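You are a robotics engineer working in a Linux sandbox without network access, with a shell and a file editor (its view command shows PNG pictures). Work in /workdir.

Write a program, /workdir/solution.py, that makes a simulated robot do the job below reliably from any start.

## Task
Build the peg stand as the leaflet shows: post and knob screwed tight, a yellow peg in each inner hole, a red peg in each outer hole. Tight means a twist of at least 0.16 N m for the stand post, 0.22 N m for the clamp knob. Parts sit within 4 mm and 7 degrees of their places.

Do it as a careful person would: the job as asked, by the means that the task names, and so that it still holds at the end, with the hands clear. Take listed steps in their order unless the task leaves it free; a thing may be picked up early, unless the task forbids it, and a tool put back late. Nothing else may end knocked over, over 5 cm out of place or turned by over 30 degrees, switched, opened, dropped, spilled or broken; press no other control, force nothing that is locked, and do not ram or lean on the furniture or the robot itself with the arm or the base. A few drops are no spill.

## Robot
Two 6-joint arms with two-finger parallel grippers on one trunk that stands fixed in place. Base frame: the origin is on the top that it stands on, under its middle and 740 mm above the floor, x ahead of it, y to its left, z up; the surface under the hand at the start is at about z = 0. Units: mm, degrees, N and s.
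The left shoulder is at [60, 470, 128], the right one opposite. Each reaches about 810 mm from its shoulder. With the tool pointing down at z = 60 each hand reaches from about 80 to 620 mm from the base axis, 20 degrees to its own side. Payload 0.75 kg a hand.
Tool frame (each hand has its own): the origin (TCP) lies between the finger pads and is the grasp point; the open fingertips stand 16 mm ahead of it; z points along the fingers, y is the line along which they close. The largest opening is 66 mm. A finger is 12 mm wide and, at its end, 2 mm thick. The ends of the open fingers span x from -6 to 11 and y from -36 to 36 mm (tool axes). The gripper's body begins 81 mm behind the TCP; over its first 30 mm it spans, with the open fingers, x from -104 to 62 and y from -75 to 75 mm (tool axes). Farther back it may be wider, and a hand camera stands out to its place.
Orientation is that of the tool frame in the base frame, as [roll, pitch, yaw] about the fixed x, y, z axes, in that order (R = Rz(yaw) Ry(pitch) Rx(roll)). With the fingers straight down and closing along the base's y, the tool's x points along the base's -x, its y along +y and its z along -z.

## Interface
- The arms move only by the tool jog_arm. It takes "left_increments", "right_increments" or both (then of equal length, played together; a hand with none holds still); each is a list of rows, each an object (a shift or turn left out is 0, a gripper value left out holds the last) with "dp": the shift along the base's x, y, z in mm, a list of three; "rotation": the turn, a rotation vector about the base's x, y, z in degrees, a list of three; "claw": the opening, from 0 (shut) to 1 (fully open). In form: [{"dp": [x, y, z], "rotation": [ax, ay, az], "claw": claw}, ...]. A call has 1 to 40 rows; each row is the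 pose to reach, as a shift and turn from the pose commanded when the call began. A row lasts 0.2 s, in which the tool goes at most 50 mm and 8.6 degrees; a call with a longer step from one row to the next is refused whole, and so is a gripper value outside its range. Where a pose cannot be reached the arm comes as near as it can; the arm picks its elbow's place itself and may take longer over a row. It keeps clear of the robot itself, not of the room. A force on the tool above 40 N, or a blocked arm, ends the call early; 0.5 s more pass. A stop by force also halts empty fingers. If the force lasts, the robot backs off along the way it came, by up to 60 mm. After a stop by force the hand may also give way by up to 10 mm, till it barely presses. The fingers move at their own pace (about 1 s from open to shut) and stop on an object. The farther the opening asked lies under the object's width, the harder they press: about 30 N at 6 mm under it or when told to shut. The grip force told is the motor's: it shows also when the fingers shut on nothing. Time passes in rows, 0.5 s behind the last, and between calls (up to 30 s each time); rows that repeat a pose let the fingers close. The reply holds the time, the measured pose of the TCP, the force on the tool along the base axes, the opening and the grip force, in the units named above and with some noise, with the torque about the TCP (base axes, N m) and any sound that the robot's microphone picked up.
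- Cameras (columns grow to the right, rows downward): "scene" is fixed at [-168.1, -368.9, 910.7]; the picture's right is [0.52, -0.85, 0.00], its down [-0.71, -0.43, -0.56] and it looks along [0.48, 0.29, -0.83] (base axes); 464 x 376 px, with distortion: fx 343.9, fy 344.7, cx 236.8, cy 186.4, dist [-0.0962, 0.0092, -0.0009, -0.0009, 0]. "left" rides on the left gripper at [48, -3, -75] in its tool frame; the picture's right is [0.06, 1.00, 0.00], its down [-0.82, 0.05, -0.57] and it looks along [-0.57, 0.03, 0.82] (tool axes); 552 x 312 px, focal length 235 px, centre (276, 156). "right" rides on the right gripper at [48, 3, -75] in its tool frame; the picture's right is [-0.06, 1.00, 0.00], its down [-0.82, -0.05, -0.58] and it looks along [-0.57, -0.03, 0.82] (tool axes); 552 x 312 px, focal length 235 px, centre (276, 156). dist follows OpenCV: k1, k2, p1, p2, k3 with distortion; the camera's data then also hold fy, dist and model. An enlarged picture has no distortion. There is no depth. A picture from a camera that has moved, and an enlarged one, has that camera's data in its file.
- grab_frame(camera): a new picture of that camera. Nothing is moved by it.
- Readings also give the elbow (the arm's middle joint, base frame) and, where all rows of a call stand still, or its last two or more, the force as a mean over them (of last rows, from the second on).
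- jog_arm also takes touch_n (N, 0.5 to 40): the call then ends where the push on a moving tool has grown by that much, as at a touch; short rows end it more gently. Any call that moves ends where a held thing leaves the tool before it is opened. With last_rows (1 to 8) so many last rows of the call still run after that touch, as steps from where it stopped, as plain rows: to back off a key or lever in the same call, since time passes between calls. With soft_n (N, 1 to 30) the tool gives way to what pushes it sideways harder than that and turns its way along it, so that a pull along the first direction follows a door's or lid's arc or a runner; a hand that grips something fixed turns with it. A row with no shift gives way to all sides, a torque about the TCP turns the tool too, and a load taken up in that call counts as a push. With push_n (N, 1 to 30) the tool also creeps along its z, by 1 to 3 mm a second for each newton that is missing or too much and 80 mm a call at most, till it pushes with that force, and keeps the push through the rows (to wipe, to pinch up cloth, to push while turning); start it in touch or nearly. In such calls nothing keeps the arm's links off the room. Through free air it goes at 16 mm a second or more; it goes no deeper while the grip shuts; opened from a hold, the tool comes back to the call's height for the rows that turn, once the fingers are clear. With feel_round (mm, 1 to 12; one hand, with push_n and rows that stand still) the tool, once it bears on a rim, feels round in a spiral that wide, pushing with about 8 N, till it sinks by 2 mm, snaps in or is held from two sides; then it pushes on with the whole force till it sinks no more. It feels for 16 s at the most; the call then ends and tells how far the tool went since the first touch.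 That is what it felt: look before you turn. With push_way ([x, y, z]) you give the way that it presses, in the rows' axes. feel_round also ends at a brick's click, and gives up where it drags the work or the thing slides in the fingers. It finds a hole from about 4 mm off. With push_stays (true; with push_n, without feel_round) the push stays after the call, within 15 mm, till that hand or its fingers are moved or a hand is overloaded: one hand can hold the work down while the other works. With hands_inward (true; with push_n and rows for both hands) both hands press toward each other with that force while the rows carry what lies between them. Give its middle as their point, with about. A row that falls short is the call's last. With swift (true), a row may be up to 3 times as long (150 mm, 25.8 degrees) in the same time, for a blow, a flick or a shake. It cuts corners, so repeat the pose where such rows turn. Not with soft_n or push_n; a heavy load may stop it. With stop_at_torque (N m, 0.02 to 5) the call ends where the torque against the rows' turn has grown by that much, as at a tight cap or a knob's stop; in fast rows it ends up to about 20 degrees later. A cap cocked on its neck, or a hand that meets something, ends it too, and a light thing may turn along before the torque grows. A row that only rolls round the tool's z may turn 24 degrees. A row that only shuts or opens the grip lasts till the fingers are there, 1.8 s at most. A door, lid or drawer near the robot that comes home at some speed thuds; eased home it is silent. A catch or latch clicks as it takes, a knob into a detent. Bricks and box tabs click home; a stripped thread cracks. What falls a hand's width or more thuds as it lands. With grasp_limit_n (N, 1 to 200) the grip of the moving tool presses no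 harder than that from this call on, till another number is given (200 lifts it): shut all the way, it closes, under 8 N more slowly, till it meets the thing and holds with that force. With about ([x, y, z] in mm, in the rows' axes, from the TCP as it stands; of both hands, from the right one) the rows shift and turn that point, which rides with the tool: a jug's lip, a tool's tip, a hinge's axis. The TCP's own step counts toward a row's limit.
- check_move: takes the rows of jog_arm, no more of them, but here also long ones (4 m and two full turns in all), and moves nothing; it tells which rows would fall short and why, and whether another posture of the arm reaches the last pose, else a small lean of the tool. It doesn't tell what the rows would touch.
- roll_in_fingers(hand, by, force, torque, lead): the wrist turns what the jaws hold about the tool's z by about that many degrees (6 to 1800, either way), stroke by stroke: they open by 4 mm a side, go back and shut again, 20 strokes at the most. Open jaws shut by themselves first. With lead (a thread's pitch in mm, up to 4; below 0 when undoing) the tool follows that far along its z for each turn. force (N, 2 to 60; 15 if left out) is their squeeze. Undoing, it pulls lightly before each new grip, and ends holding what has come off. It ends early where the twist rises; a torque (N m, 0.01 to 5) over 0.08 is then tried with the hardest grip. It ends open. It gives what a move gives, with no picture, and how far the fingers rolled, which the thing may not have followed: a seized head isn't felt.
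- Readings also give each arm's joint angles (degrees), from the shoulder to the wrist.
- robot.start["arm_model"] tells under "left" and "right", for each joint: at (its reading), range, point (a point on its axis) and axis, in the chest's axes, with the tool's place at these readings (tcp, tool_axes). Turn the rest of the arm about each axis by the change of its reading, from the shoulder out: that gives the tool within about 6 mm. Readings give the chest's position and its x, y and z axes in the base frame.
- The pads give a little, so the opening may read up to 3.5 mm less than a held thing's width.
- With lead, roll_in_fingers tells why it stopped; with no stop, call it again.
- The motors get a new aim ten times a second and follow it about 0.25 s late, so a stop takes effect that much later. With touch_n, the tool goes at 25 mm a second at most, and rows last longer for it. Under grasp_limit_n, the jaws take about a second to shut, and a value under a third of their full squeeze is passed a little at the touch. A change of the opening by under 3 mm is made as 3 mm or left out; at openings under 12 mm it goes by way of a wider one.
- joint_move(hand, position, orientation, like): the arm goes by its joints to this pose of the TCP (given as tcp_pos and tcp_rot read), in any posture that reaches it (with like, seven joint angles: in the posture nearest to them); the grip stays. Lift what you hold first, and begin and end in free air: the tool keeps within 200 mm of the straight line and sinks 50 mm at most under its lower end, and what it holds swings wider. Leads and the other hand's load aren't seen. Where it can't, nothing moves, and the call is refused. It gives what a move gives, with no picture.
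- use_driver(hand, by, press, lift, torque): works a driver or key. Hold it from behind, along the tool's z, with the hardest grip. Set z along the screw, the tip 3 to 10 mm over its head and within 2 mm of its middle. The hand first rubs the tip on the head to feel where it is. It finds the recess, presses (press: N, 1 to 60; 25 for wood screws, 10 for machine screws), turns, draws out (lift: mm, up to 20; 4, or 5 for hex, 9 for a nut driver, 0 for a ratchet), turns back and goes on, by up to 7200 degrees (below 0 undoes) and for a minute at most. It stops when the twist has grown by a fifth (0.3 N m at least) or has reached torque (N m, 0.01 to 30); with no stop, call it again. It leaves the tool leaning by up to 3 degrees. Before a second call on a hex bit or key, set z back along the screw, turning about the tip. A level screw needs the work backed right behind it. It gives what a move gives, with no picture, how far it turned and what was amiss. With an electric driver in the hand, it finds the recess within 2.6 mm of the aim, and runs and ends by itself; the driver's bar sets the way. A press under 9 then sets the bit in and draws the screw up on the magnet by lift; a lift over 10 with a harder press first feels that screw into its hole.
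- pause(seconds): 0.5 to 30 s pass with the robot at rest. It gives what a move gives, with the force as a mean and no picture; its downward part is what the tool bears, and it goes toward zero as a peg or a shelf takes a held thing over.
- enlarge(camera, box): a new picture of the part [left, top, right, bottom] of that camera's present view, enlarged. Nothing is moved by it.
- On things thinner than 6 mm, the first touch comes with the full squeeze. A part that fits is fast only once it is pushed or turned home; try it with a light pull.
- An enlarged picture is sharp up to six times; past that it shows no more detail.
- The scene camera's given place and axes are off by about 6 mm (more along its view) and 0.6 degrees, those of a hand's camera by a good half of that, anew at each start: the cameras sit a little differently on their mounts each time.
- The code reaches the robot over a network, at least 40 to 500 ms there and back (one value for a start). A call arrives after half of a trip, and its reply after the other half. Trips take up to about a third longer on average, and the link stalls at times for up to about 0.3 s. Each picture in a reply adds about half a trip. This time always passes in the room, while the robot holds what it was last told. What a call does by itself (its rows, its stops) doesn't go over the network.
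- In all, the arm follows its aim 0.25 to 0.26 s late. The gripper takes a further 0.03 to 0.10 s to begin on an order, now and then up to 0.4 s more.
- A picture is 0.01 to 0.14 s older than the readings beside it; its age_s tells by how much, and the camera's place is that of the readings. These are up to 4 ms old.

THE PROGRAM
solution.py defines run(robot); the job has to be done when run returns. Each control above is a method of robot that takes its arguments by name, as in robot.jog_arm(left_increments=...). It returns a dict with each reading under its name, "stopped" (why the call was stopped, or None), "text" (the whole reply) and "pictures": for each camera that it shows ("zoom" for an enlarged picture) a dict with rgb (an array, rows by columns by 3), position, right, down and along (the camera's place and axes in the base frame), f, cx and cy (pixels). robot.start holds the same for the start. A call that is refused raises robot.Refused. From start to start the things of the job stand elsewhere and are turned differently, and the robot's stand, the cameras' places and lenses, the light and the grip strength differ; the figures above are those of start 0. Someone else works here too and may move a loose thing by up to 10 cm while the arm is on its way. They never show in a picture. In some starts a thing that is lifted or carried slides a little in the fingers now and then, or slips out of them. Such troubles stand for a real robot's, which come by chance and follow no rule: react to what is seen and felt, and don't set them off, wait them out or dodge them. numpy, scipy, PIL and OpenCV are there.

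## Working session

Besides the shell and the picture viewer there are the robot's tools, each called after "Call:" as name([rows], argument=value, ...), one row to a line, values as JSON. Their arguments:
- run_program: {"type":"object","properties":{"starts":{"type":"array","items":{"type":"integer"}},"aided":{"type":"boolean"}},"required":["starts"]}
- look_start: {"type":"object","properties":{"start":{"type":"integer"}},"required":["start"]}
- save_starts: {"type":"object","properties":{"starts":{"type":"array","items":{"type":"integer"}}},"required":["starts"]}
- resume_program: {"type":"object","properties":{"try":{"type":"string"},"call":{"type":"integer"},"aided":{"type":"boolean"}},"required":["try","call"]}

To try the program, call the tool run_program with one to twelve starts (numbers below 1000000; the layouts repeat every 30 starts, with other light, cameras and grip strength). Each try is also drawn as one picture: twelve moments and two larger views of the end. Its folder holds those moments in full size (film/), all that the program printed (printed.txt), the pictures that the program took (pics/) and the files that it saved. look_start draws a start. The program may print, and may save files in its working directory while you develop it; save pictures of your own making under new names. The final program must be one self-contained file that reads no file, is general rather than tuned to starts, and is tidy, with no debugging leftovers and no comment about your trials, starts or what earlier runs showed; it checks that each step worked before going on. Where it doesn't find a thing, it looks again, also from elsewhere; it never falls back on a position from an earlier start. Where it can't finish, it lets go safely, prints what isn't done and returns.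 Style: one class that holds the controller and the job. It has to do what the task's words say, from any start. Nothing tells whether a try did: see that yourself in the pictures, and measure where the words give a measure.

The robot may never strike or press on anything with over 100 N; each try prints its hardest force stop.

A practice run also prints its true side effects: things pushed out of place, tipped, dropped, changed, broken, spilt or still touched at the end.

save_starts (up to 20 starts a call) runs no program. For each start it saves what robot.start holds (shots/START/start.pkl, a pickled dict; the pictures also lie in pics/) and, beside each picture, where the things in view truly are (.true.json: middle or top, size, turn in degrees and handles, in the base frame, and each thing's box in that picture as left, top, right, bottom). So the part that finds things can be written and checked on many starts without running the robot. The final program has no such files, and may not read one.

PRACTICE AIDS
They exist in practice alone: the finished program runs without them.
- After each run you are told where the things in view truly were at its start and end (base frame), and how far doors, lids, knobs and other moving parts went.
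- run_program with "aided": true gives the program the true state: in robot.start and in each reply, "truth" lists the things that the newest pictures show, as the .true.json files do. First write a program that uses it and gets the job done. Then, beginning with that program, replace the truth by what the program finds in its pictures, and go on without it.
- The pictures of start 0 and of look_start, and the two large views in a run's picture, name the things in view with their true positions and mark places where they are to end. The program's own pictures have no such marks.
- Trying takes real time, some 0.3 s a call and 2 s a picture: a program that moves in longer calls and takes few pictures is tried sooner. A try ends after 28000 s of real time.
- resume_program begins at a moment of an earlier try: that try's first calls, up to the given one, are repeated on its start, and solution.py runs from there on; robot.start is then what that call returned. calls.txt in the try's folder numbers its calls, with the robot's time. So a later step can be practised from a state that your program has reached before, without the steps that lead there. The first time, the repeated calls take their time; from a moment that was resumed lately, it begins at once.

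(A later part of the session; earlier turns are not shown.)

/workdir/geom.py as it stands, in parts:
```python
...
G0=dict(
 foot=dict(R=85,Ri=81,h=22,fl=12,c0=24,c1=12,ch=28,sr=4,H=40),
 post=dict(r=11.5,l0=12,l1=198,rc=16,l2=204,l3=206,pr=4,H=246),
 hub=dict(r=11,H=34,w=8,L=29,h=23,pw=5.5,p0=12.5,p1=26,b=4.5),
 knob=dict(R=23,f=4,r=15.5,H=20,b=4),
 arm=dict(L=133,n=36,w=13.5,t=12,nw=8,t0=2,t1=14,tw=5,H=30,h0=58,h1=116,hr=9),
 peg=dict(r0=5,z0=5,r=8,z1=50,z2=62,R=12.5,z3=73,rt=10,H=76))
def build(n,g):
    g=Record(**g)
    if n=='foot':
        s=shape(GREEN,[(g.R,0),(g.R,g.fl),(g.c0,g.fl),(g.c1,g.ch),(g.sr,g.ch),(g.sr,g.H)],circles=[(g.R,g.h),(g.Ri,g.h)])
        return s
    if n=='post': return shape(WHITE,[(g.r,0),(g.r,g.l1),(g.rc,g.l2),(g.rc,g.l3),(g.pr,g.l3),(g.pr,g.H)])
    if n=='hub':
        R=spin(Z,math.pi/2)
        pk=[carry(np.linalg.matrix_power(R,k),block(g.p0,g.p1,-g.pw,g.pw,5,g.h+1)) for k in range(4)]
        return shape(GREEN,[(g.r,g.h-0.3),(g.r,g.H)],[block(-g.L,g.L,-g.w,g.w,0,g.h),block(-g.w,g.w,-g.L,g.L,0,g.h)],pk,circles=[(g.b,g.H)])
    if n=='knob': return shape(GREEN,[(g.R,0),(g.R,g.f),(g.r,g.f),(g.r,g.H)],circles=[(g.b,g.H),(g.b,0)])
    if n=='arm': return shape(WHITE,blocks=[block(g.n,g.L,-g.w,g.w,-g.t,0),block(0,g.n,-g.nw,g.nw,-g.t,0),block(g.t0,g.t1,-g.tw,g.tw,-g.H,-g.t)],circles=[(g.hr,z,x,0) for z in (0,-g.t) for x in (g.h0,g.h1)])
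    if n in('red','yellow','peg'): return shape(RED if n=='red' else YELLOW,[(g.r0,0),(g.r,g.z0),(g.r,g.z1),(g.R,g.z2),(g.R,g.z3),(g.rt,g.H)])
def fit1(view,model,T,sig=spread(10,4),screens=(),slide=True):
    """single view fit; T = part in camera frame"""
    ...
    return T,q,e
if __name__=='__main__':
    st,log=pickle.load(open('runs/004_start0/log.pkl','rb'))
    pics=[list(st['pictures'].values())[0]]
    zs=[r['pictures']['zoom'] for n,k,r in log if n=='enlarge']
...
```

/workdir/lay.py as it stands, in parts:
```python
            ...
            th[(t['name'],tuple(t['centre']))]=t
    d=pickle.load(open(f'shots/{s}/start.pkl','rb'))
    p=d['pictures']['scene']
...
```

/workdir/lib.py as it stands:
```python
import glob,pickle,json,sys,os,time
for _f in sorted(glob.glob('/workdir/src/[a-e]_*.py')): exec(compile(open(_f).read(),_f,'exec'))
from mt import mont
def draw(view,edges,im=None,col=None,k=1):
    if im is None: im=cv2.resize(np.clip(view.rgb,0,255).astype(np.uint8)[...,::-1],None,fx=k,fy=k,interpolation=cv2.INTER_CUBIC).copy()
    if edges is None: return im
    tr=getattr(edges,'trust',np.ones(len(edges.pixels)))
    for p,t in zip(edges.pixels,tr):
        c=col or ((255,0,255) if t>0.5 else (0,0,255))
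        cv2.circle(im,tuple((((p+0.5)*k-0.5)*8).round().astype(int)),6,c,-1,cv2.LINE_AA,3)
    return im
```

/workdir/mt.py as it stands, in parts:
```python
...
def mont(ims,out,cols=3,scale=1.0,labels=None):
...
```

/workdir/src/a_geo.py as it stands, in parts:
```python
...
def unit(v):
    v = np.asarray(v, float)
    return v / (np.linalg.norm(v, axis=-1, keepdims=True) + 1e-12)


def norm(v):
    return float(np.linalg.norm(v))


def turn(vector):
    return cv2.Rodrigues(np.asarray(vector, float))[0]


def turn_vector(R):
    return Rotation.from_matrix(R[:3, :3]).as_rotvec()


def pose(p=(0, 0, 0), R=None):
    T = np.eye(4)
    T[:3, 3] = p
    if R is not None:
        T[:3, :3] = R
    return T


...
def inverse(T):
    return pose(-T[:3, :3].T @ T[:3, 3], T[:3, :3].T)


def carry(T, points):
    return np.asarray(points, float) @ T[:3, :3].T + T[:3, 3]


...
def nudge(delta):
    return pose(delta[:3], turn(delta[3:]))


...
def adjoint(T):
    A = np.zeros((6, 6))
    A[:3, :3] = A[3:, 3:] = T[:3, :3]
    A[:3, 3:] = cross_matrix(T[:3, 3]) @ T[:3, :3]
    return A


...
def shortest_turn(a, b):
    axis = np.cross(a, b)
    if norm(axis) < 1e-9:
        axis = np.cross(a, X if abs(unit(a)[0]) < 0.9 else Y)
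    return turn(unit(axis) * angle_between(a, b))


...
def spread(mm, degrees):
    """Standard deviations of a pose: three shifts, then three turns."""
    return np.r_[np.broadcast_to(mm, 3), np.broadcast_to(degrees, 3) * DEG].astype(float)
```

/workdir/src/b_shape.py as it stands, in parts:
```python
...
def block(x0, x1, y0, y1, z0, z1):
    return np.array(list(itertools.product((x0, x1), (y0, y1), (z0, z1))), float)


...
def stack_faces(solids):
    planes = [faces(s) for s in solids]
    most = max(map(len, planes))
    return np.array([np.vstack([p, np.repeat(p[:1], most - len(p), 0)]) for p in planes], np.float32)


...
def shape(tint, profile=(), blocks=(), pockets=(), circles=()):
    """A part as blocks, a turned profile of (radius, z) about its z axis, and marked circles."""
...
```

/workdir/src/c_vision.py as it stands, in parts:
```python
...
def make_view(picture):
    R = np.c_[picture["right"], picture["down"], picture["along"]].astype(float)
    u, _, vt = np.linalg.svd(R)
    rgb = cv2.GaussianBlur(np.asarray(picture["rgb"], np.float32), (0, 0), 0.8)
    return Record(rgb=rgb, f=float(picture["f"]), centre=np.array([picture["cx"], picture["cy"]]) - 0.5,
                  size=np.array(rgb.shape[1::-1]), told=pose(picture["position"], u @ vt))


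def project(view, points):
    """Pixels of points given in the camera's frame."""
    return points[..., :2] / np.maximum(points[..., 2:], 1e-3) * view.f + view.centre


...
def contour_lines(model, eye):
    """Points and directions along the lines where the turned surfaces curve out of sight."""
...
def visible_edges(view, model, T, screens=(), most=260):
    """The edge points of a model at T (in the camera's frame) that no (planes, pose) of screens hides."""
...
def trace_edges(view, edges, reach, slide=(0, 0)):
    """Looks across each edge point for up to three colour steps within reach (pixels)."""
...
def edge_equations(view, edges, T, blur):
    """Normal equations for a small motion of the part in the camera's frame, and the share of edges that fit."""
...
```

View /workdir/v/a.png

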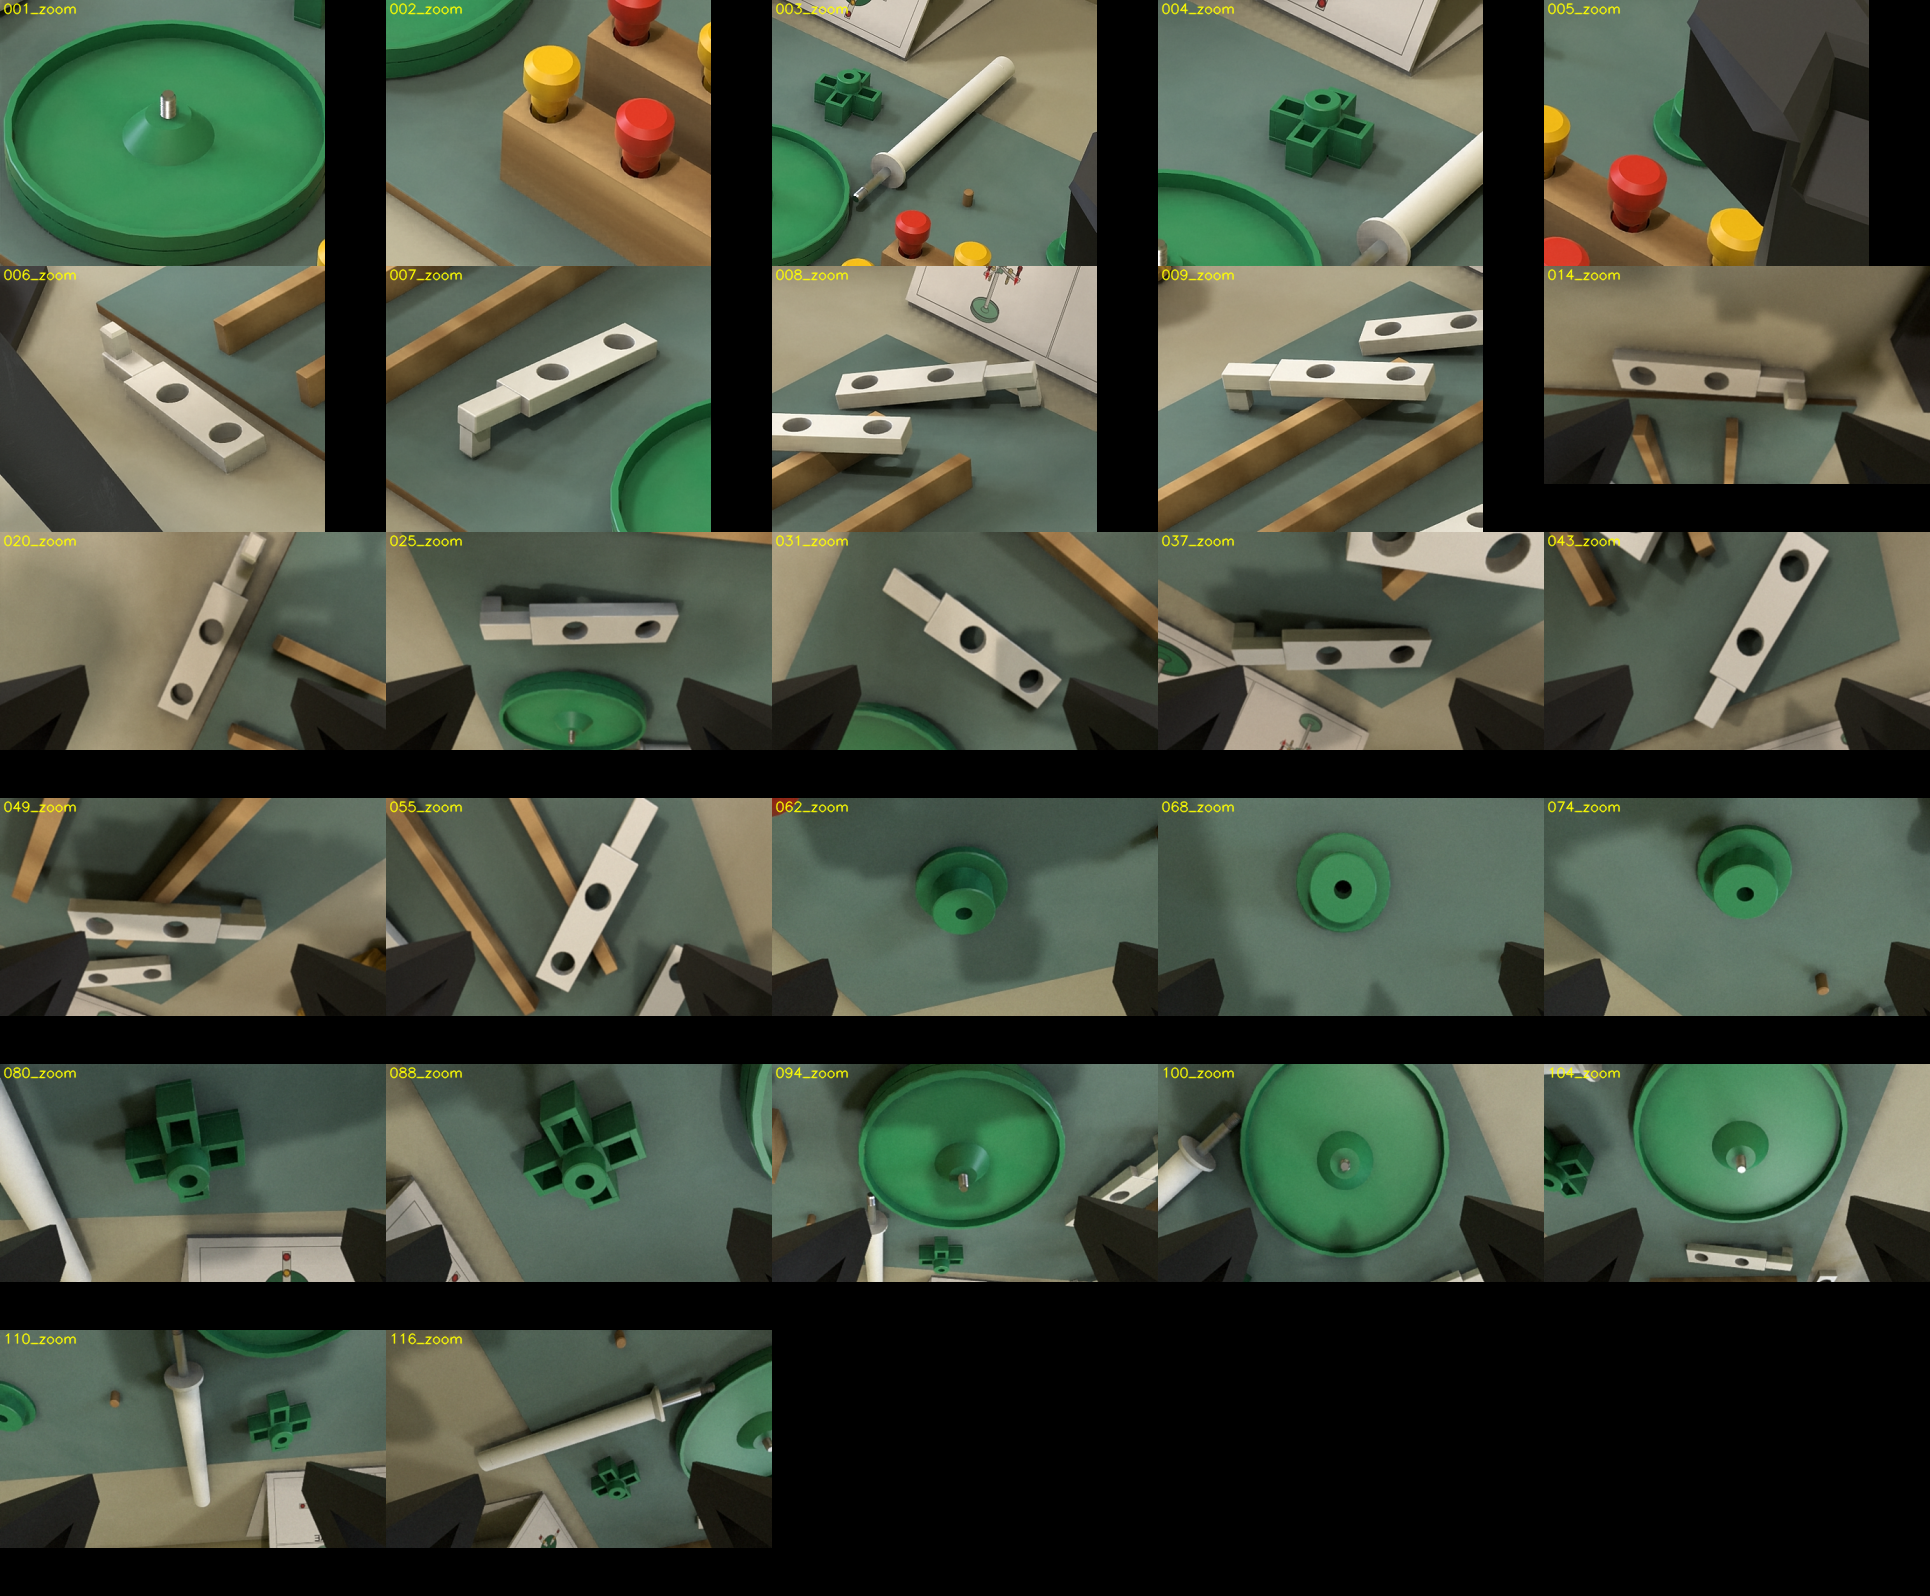

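View /workdir/v/b.png

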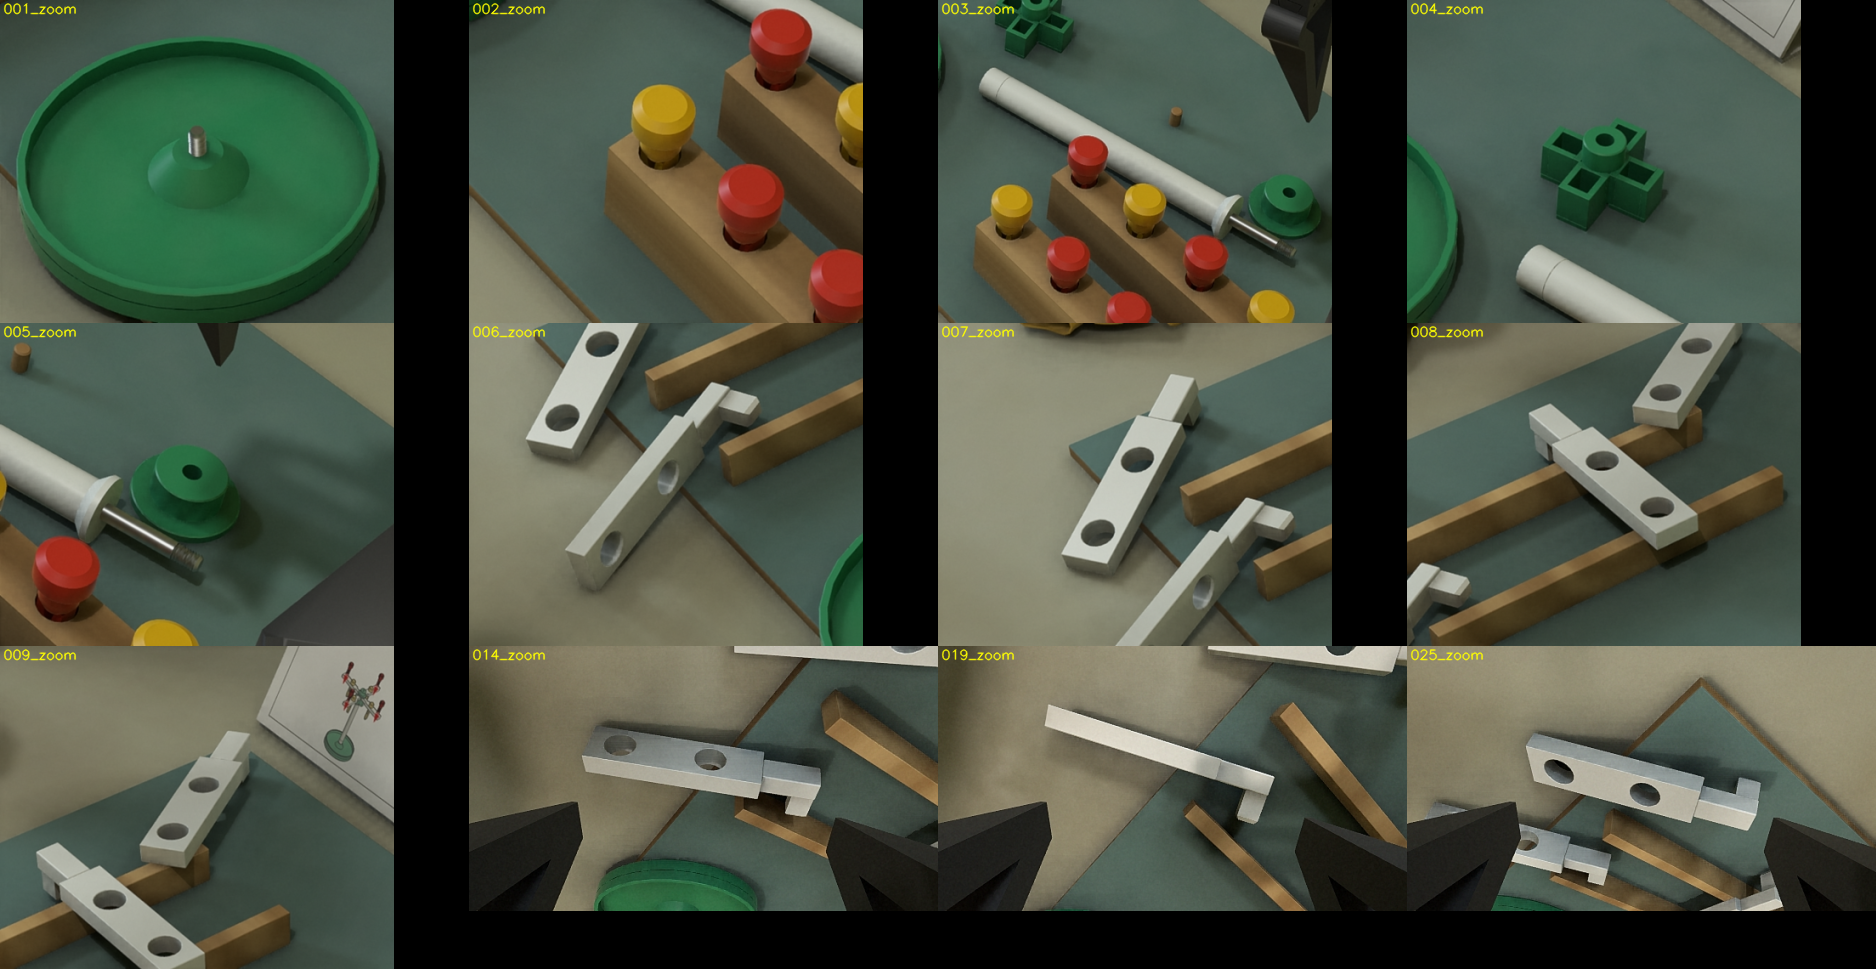

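```bash
cd /workdir; python - <<'E'
import re
s=open('geom.py').read()
s=s.replace("5,g.h+1))","5,g.h))").replace("arm=dict(L=133,n=36,w=13.5,t=12,nw=8,t0=2,t1=14,tw=5,H=30,h0=58,h1=116,hr=9)","arm=dict(L=133,n=37,w=13.5,t=12,nw=8,t0=2,t1=14,tw=5,H=28.5,h0=64,h1=116,hr=9)")
s=s.replace("peg=dict(r0=5,z0=5,r=8,z1=50,z2=62,R=12.5,z3=73,rt=10,H=76)","peg=dict(r0=5,z0=5,r=7,zs=46,rs=8.5,z1=54,z2=65,R=12.5,z3=73,rt=10,H=76)")
s=s.replace("[(g.r0,0),(g.r,g.z0),(g.r,g.z1),(g.R,g.z2)","[(g.r0,0),(g.r,g.z0),(g.r,g.zs),(g.rs,g.zs),(g.rs,g.z1),(g.R,g.z2)")
s=s.replace("post=dict(r=11.5,l0=12,l1=198,rc=16,l2=204,l3=206,pr=4,H=246)","post=dict(r=11,l1=193,rc=16,l2=198,l3=200,pr=4,H=246)")
s=s[:s.index("if __name__")]
s+='''
def guesses(t):
    c=np.array(t['centre']); y=t['yaw']*DEG; tl=t['tilt']*DEG; n=t['name']
    Rz=turn(Z*y)
    if n=='peg arm':
        if t['tilt']>150: Rs=[turn(X*math.pi)]
        elif t['tilt']>60: Rs=[turn(Y*p*DEG)@turn(X*s*math.pi/2) for s in(1,-1) for p in (0,4,-4)]
        else: Rs=[turn(Y*s*tl) for s in(1,-1)]+[turn(X*s*tl) for s in(1,-1)]
        return 'arm',[pose(c,Rz@R)@pose([-66.5,0,15]) for R in Rs]
    if 'post' in n:
        if t['tilt']<10: return 'post',[pose(c-123*Z)]
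        return 'post',[pose(c,shortest_turn(Z,[s*math.cos(y),s*math.sin(y),math.cos(tl)]))@pose([0,0,-123]) for s in (1,-1)]
    k={'weighted foot':('foot',20),'arm hub':('hub',17),'clamp knob':('knob',10),'red hanging peg':('red',38),'yellow hanging peg':('yellow',38)}.get(n)
    if k is None: return None,[]
    return k[0],[pose(c,Rz)@pose([0,0,-k[1]])]
def rackblock(W): return (stack_faces([block(-25,25,-15,15,-1,42),block(-15,15,-25,25,-1,42)]),W)
'''
open('geom.py','w').write(s)
E
cat > shapefit.py <<'E'
from geom import *
import copy
runs=['004_start0','006_start13','006_start4','005_start0','005_start2','005_start10']
M={n:build(n,G0[n]) for n in G0}; M['red']=build('red',G0['peg']); M['yellow']=M['peg']
if not os.path.exists('obs.pkl'):
    obs=[]
    for r in runs:
        st,log=pickle.load(open(f'runs/{r}/log.pkl','rb'))
        for n,k,rep in log:
            if n!='enlarge': continue
            v=make_view(rep['pictures']['zoom'])
            for t in st['truth']:
                m,Ws=guesses(t)
                if m is None: continue
                c=carry(inverse(v.told),t['centre']); u=project(v,c)
                if c[2]<50 or (u<30).any() or (u>v.size-30).any() or v.f/c[2]<1.3: continue
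                best=None
                for W in Ws:
                    sc=[]
                    T,q,e=fit1(v,M[m],inverse(v.told)@W,spread(12,2 if k['camera']=='scene' else 4))
                    if e is not None and (best is None or q>best[1]): best=(T,q)
                if best and best[1]>0.42: obs.append([m,v,best[0],best[1],k['camera']])
    pickle.dump(obs,open('obs.pkl','wb'))
obs=pickle.load(open('obs.pkl','rb'))
FIX=dict(foot=['R','H'],post=['H','rc'],hub=['L','H'],knob=['H'],arm=['L','w'],peg=['H','R','r0','z0','r'])
def allpts(model,eye):
    p,w=contour_lines(model,eye); return np.vstack([model.points,*p]),np.vstack([model.ways,*w])
for name in sys.argv[1:]:
    g=dict(G0[name]); keys=[k for k in g if k not in FIX[name]]
    O=[o for o in obs if o[0]==name or (name=='peg' and o[0] in('red','yellow'))]
    for it in range(9):
        ms={m:build(m,g) for m in {o[0] for o in O}}; m0=build(name,g)
        mp=[build(name,{**g,k:g[k]+0.2}) for k in keys]
        HH=np.eye(len(keys))/1.0; gg=np.zeros(len(keys)); qs=[]; ims=[]
        for o in O:
            m,v,T=o[:3]
            sc=[(stack_faces([block(-25,25,-25,25,-1,42)]),T)] if name=='peg' else []
            T,q,e=fit1(v,ms[m],T,spread(3,1),sc,slide=False); o[2]=T; qs.append(q)
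            if e is None or q<(0.5 if it<3 else 0.62): continue
            ims.append((q,draw(v,e)))
            trace_edges(v,e,6); blur=2.2 if it<4 else 1.0
            edge_equations(v,e,T,blur)
            seen=carry(T,e.points); eye=inverse(T)[:3,3]
            push=np.c_[e.normals,-(e.normals*seen[:,:2]).sum(1)/seen[:,2]]*(v.f/seen[:,2:])
            P0,W0=allpts(m0,eye); w0=W0[cKDTree(P0).query(e.points)[1]]
            D=[]
            for m1 in mp:
                P1,W1=allpts(m1,eye); dd,ii=cKDTree(P1).query(e.points,6)
                ii=ii[np.arange(len(ii)),np.argmin(dd+5*(1-np.abs((W1[ii]*w0[:,None]).sum(-1))),1)]
                d=P1[ii]-e.points; wm=unit(W1[ii]+w0*np.sign((W1[ii]*w0).sum(1))[:,None]); d-=wm*(d*wm).sum(1)[:,None]; d[np.linalg.norm(d,axis=1)>0.3]=0
                D.append(((d/0.2)@T[:3,:3].T*push).sum(1))
            J=np.c_[np.array(D).T,push,np.cross(seen,push)]; w=e.trust*0.3
            H=(J.T*w)@J; b=J.T@(w*e.miss); n=len(keys)
            A=adjoint(inverse(T)); Hp=H[n:,n:]+A.T@np.diag(1/spread(30,10)**2)@A
            K=H[:n,n:]@np.linalg.inv(Hp); HH+=H[:n,:n]-K@H[n:,:n]; gg+=b[:n]-K@b[n:]
        d=np.linalg.solve(HH,gg)
        for k,x in zip(keys,d): g[k]=round(g[k]+float(x),2)
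    print(name,len(ims),'/',len(O),np.median(qs).round(2),g); print('   sd',dict(zip(keys,np.sqrt(np.diag(np.linalg.inv(HH))).round(2).tolist())))
    ims.sort(key=lambda a:-a[0]); mont([i[1] for i in ims[::max(1,len(ims)//6)][:6]],f'v/g_{name}.png',3,1.2)
E
time python shapefit.py foot post hub knob arm peg
```

```text
foot 11 / 11 0.8 {'R': 85, 'Ri': 81.07, 'h': 21.51, 'fl': 11.83, 'c0': 24.06, 'c1': 11.99, 'ch': 25.76, 'sr': 3.39, 'H': 40}
   sd {'Ri': 0.04, 'h': 0.13, 'fl': 0.13, 'c0': 0.06, 'c1': 0.09, 'ch': 0.2, 'sr': 0.1}
post 1 / 2 0.61 {'r': 10.93, 'l1': 191.3, 'rc': 16, 'l2': 200.33, 'l3': 200.24, 'pr': 4.08, 'H': 246}
   sd {'r': 0.15, 'l1': 0.72, 'l2': 0.6, 'l3': 0.61, 'pr': 0.27}
hub 13 / 13 0.87 {'r': 10.41, 'H': 34, 'w': 8.5, 'L': 29, 'h': 21.92, 'pw': 5.36, 'p0': 11.76, 'p1': 25.41, 'b': 4.39}
   sd {'r': 0.04, 'w': 0.03, 'h': 0.07, 'pw': 0.04, 'p0': 0.08, 'p1': 0.07, 'b': 0.07}
knob 19 / 20 0.86 {'R': 24.99, 'f': 4.07, 'r': 16.42, 'H': 20, 'b': 4.35}
   sd {'R': 0.14, 'f': 0.08, 'r': 0.09, 'b': 0.05}
arm 49 / 49 0.88 {'L': 133, 'n': 32.91, 'w': 13.5, 't': 11.17, 'nw': 7.4, 't0': -0.32, 't1': 12.82, 'tw': 5.09, 'H': 27.55, 'h0': 62.89, 'h1': 115.02, 'hr': 8.87}
   sd {'n': 0.08, 't': 0.04, 'nw': 0.03, 't0': 0.1, 't1': 0.09, 'tw': 0.06, 'H': 0.11, 'h0': 0.08, 'h1': 0.06, 'hr': 0.02}
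peg 56 / 56 0.84 {'r0': 5, 'z0': 5, 'r': 7, 'zs': 42.42, 'rs': 8.25, 'z1': 48.3, 'z2': 61.64, 'R': 12.5, 'z3': 72.22, 'rt': 9.18, 'H': 76}
   sd {'zs': 0.19, 'rs': 0.04, 'z1': 0.17, 'z2': 0.1, 'z3': 0.06, 'rt': 0.02}
real	0m32.182s
user	0m31.260s
sys	0m1.718s
```

```bash
cd /workdir; sed -i "s/knob=\['H'\]/knob=['R']/" shapefit.py; sed -i "s/knob=dict(R=23,f=4,r=15.5/knob=dict(R=24,f=4,r=16/" geom.py; python shapefit.py knob; python - <<'E'
import cv2,numpy as np
a=[cv2.imread(f'/workdir/v/g_{n}.png') for n in ('arm','peg')]
W=max(i.shape[1] for i in a)
cv2.imwrite('/workdir/v/a.png',np.vstack([np.pad(i,((0,0),(0,W-i.shape[1]),(0,0))) for i in a]))
E
```

```text
knob 19 / 20 0.86 {'R': 24, 'f': 3.9, 'r': 15.77, 'H': 19.19, 'b': 4.18}
   sd {'f': 0.09, 'r': 0.02, 'H': 0.12, 'b': 0.05}
```

View /workdir/v/a.png

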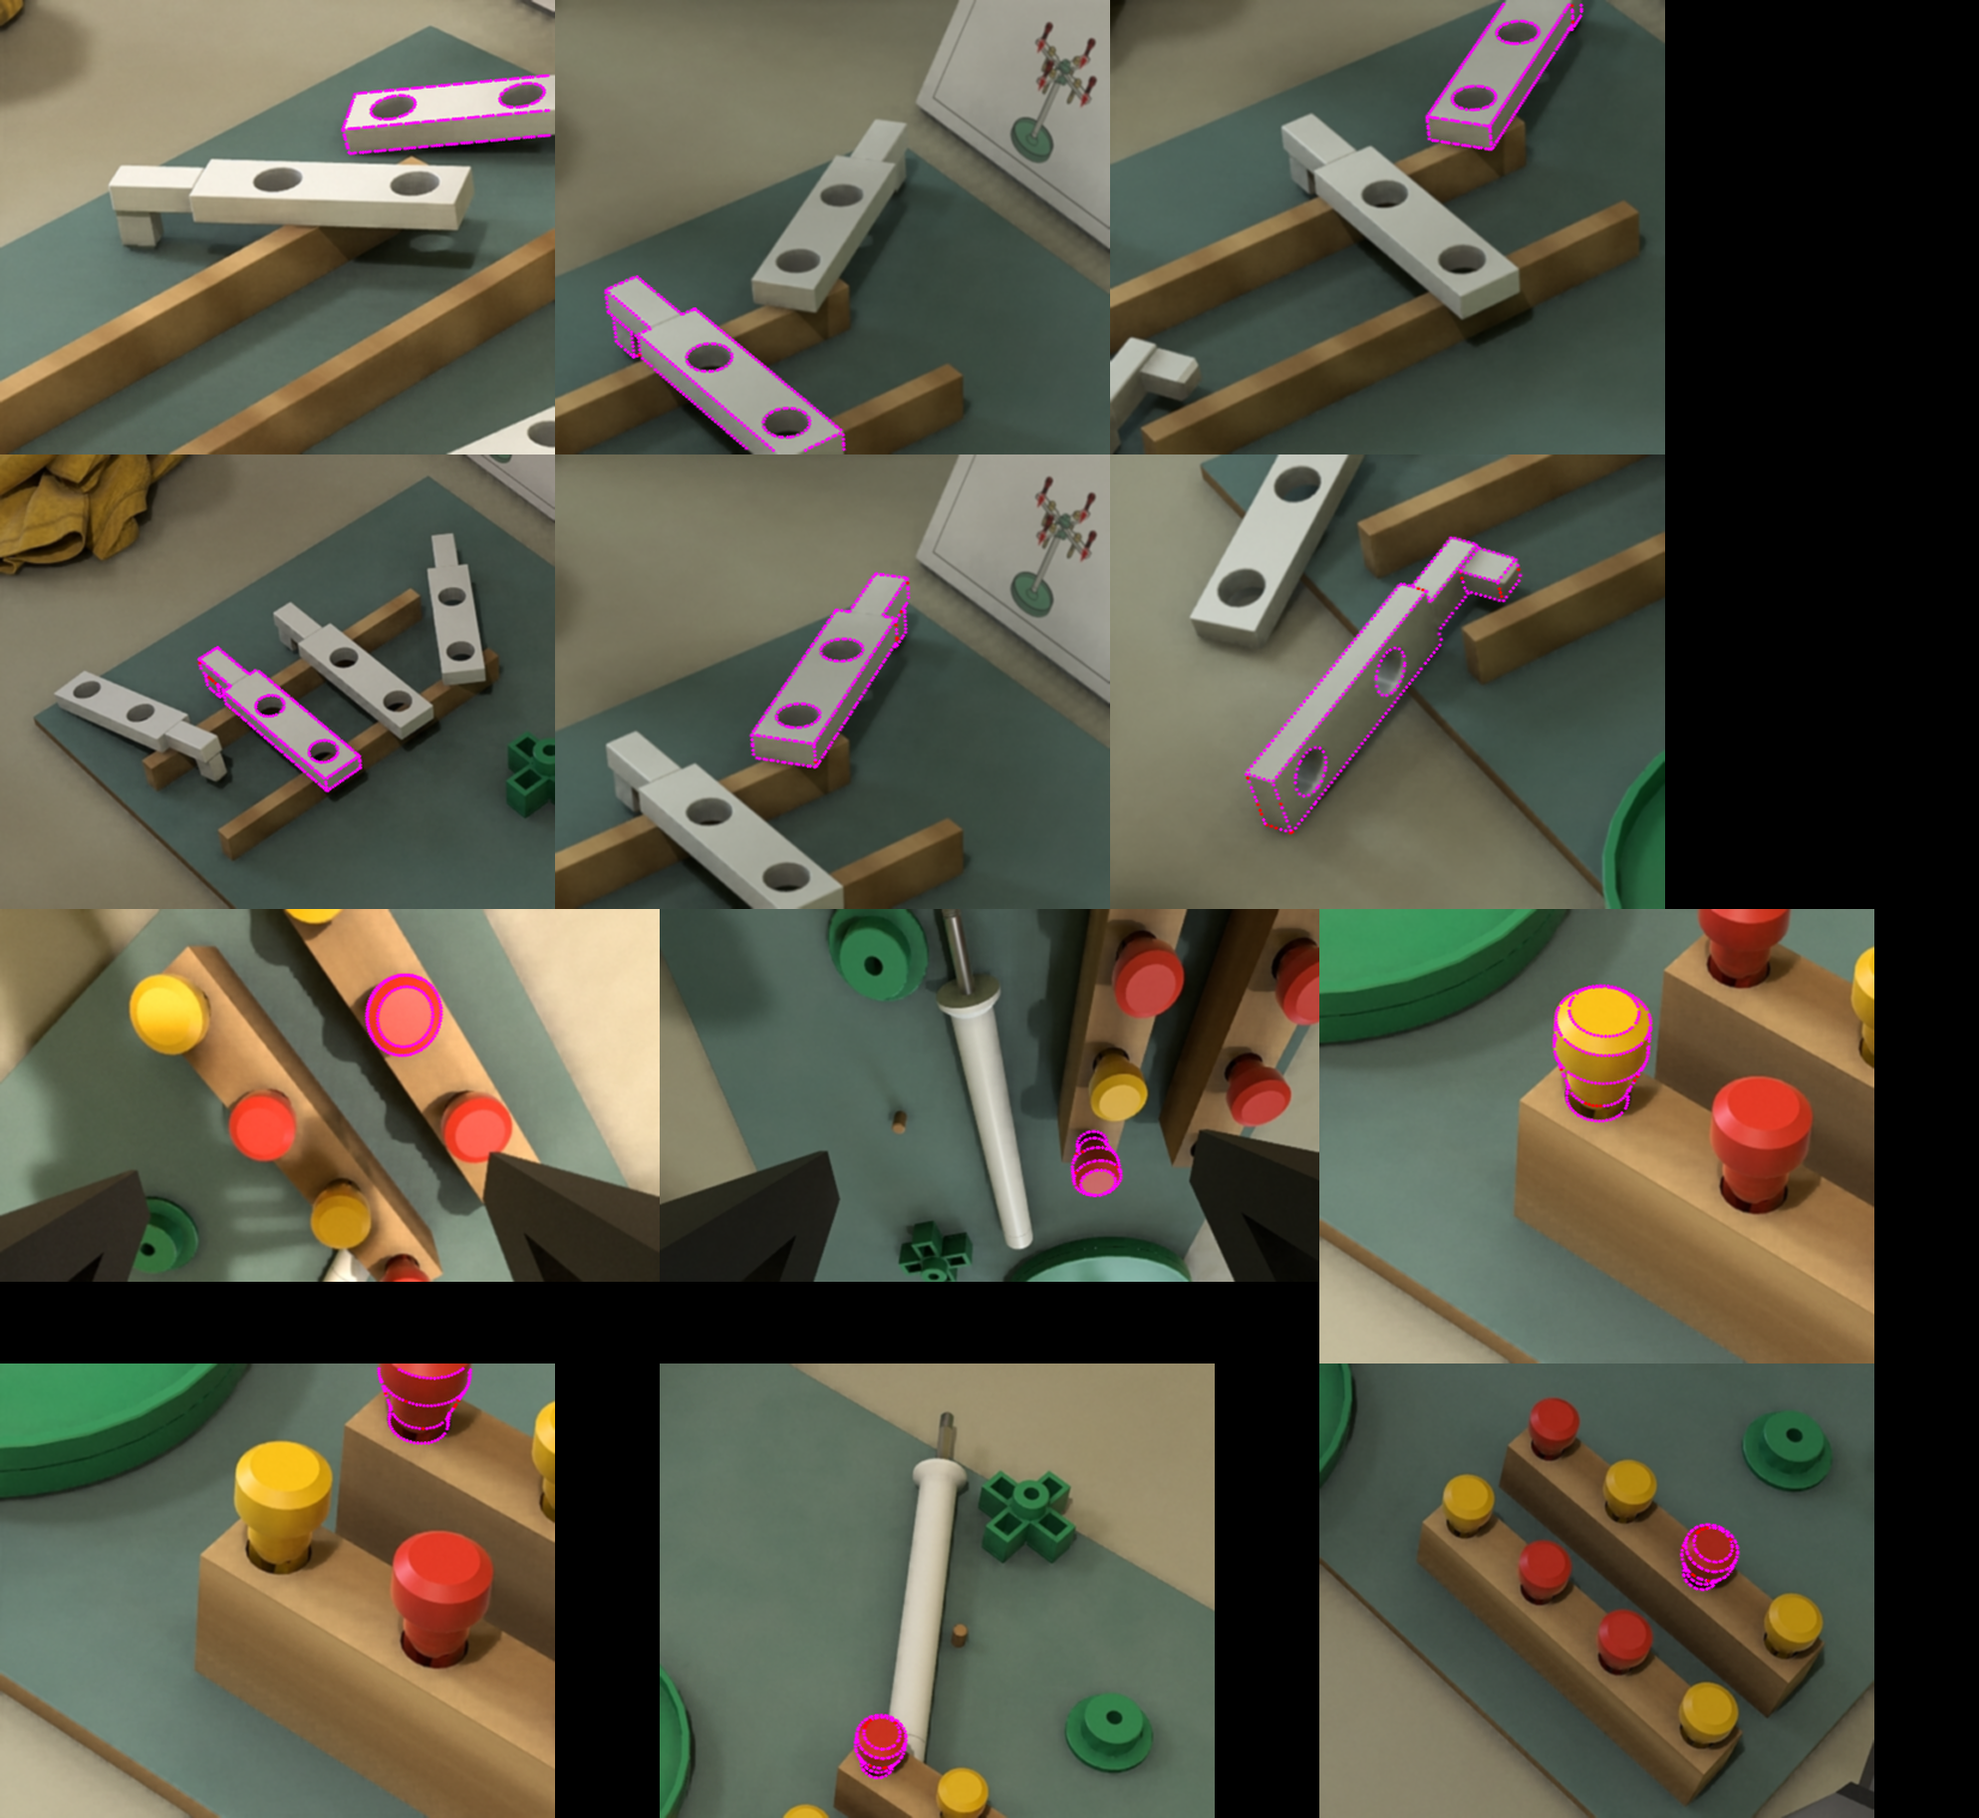

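```bash
cd /workdir; cat > fing.py <<'E'
from geom import *
st,log=pickle.load(open('runs/005_start0/log.pkl','rb'))
ims=[];last=st
for n,k,r in log:
    if 'right_tcp_pos' in r: last=r
    if n=='grab_frame' and k['camera']=='right' and len(ims)<4:
        p=r['pictures']['right']; im=((p['rgb']/255.)**0.45*255).astype(np.uint8)[...,::-1]
        im=cv2.resize(im,None,fx=1.75,fy=1.75,interpolation=cv2.INTER_CUBIC).copy()
        T=pose(last['right_tcp_pos'],Rotation.from_euler('xyz',last['right_tcp_rot'],degrees=True).as_matrix())
        v=make_view(p); C=inverse(T)@v.told; w=last['right_gripper_width']; print(w,C.round(3).tolist())
        for s in(-1,1):
            for x in(-6,6):
                for z in(16,0,-20,-40):
                    u=(project(v,carry(inverse(C),[x,s*w/2,z]))+.5)*1.75; cv2.circle(im,tuple(u.astype(int)),2,(0,0,255) if x>0 else (255,0,0),-1)
        ims.append(im)
mont(ims,'v/a.png',2)
E
python fing.py
```

```text
39.9 [[-0.059, -0.817, -0.574, 48.051], [0.998, -0.048, -0.034, 2.781], [0.0, -0.575, 0.818, -75.391], [0.0, 0.0, 0.0, 1.0]]
20.1 [[-0.059, -0.817, -0.574, 48.018], [0.998, -0.048, -0.035, 2.882], [0.001, -0.575, 0.818, -75.373], [0.0, 0.0, 0.0, 1.0]]
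0.0 [[-0.06, -0.817, -0.574, 48.084], [0.998, -0.048, -0.035, 2.818], [0.001, -0.575, 0.818, -75.42], [0.0, 0.0, 0.0, 1.0]]
66.0 [[-0.06, -0.817, -0.573, 47.959], [0.998, -0.048, -0.035, 2.781], [0.001, -0.574, 0.819, -75.793], [0.0, 0.0, 0.0, 1.0]]
```

View /workdir/v/a.png

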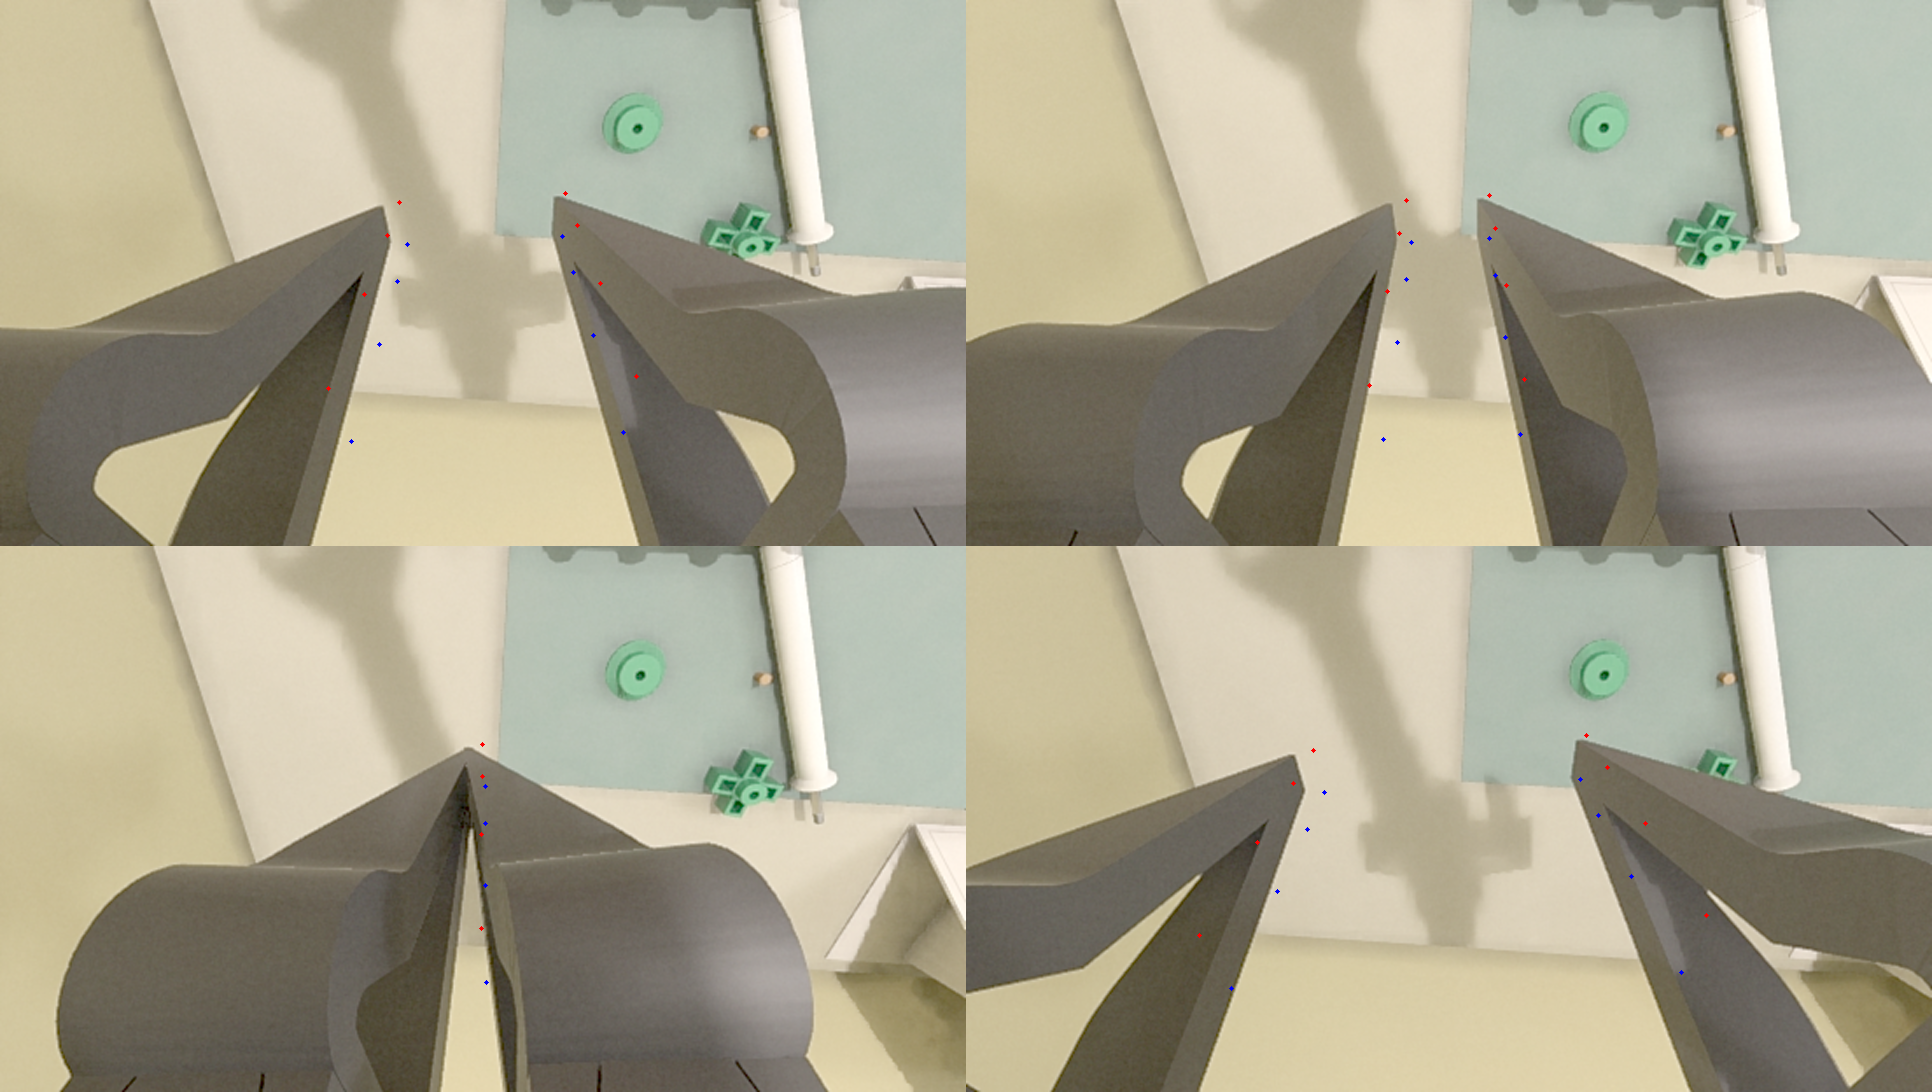

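```bash
cd /workdir; cat > fing.py <<'E'
from geom import *
from scipy.optimize import least_squares
def wedge(g,w,s):
    return np.array([[sx*(g[0] if k else g[1]), s*(w/2+[[g[4],g[2]],[g[5],g[3]]][o][k]), 16 if k else -44] for sx in(-1,1) for o in(0,1) for k in(0,1)],float)
g=np.array([6,22.6,0,2,2,20.])
data=[]
for r in ('005_start0','005_start2','005_start10'):
    st,log=pickle.load(open(f'runs/{r}/log.pkl','rb')); last=st
    for n,k,rep in log:
        if 'right_tcp_pos' in rep: last=rep
        if n=='enlarge' and k['camera']!='scene':
            h=k['camera']; v=make_view(rep['pictures']['zoom'])
            T=pose(last[h+'_tcp_pos'],Rotation.from_euler('xyz',last[h+'_tcp_rot'],degrees=True).as_matrix())
            data.append((r+h,v,inverse(v.told)@T,last[h+'_gripper_width']))
keys=sorted({d[0] for d in data}); D={k:np.zeros(6) for k in keys}
def mdl(g,w):
    m=shape((-.33,-.33,-.33),blocks=[wedge(g,w,1),wedge(g,w,-1)]); ok=m.points[:,2]>-32; m.points,m.ways=m.points[ok],m.ways[ok]; return m
for k,v,T,w in data:
    if w>60:
        T1,q,e=fit1(v,mdl(g,w),T,spread(3,.3)); D[k]=np.r_[(inverse(T)@T1)[:3,3],0,0,0]
for it in range(6):
    E=[]
    for k,v,T,w in data:
        if w<10: continue
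        T1=T@nudge(D[k]); e=visible_edges(v,mdl(g,w),T1); trace_edges(v,e,8 if it<3 else 3); edge_equations(v,e,T1,[5,3,2,1.5,1,1][it])
        p=e.points; s=np.sign(p[:,1]); t=(p[:,2]+44)/60
        hx=g[1]+(g[0]-g[1])*t; yi=g[4]+(g[2]-g[4])*t; yo=g[5]+(g[3]-g[5])*t
        a=p[:,0]/hx; b=(np.abs(p[:,1])-w/2-yi)/(yo-yi)
        E.append((k,v,T,w,e,s,t,a,b,(e.pixels*e.normals).sum(1)+e.miss))
    def res(x):
        g=x[:6]; out=[]
        for k,v,T,w,e,s,t,a,b,tg in E:
            d=x[6+6*keys.index(k):][:6]
            yi=g[4]+(g[2]-g[4])*t; yo=g[5]+(g[3]-g[5])*t
            p=np.c_[a*(g[1]+(g[0]-g[1])*t),s*(w/2+yi+b*(yo-yi)),t*60-44]
            out.append(((project(v,carry(T@nudge(d),p))*e.normals).sum(1)-tg)*np.sqrt(e.trust)*e.outer*0.5)
        return np.concatenate(out+[(x[6:].reshape(-1,6)/spread(3,.35)).ravel()])
    x=least_squares(res,np.r_[g,np.concatenate([D[k] for k in keys])],x_scale='jac').x
    g=x[:6]; D={k:x[6+6*i:][:6] for i,k in enumerate(keys)}
print(g.round(2),np.std(res(x)))
for k in keys: print(k,D[k][:3].round(2),(D[k][3:]/DEG).round(2))
mont([draw(e[1],e[4]) for e in E[:6]],'v/a.png',3)
# all starts
A={'left':[],'right':[]}
for s in range(30):
    st=pickle.load(open(f'shots/{s}/start.pkl','rb'))
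    for h in A:
        v=make_view(st['pictures'][h]); T=inverse(v.told)@pose(st[h+'_tcp_pos'],Rotation.from_euler('xyz',st[h+'_tcp_rot'],degrees=True).as_matrix())
        m=mdl(g,st[h+'_gripper_width']); T1,q,e=fit1(v,m,T,spread(3,.3)); A[h].append(np.r_[(inverse(T)@T1)[:3,3],q,inverse(T)[:3,3],st[h+'_gripper_width'],v.f,turn_vector(inverse(T))/DEG])
for h in A: print(h,np.mean(A[h],0).round(2),'\n',np.std(A[h],0).round(2))
E
python fing.py
```

```text
[ 6.35 20.36 -0.1   1.75  3.24 23.97] 0.4193571054250898
005_start0left [-0.58 -2.27 -0.26] [-0.02  0.03  0.25]
005_start0right [ 1.19 -2.41 -5.39] [ 0.37 -0.29  0.86]
005_start10left [2.19 1.39 1.19] [ 0.42 -0.35  0.31]
005_start10right [ 5.61 -0.01  4.31] [-1.8   0.28  0.29]
005_start2left [ 2.48 -1.81 -0.26] [ 0.52  0.15 -0.59]
005_start2right [ 0.45 -0.12 -3.01] [-0.77  0.34  0.72]
left [  1.62  -0.4   -3.61   0.8   46.61  -3.09 -74.09  66.   235.   -28.07
 -26.43  83.63] 
 [2.37 1.87 3.12 0.02 0.27 0.1  0.42 0.08 0.   0.06 0.05 0.05]
right [  2.74  -0.37  -4.52   0.79  47.96   2.68 -75.35  66.   235.   -26.87
 -28.52  90.21] 
 [2.57 2.72 3.19 0.06 0.18 0.18 0.14 0.08 0.   0.06 0.04 0.05]
```

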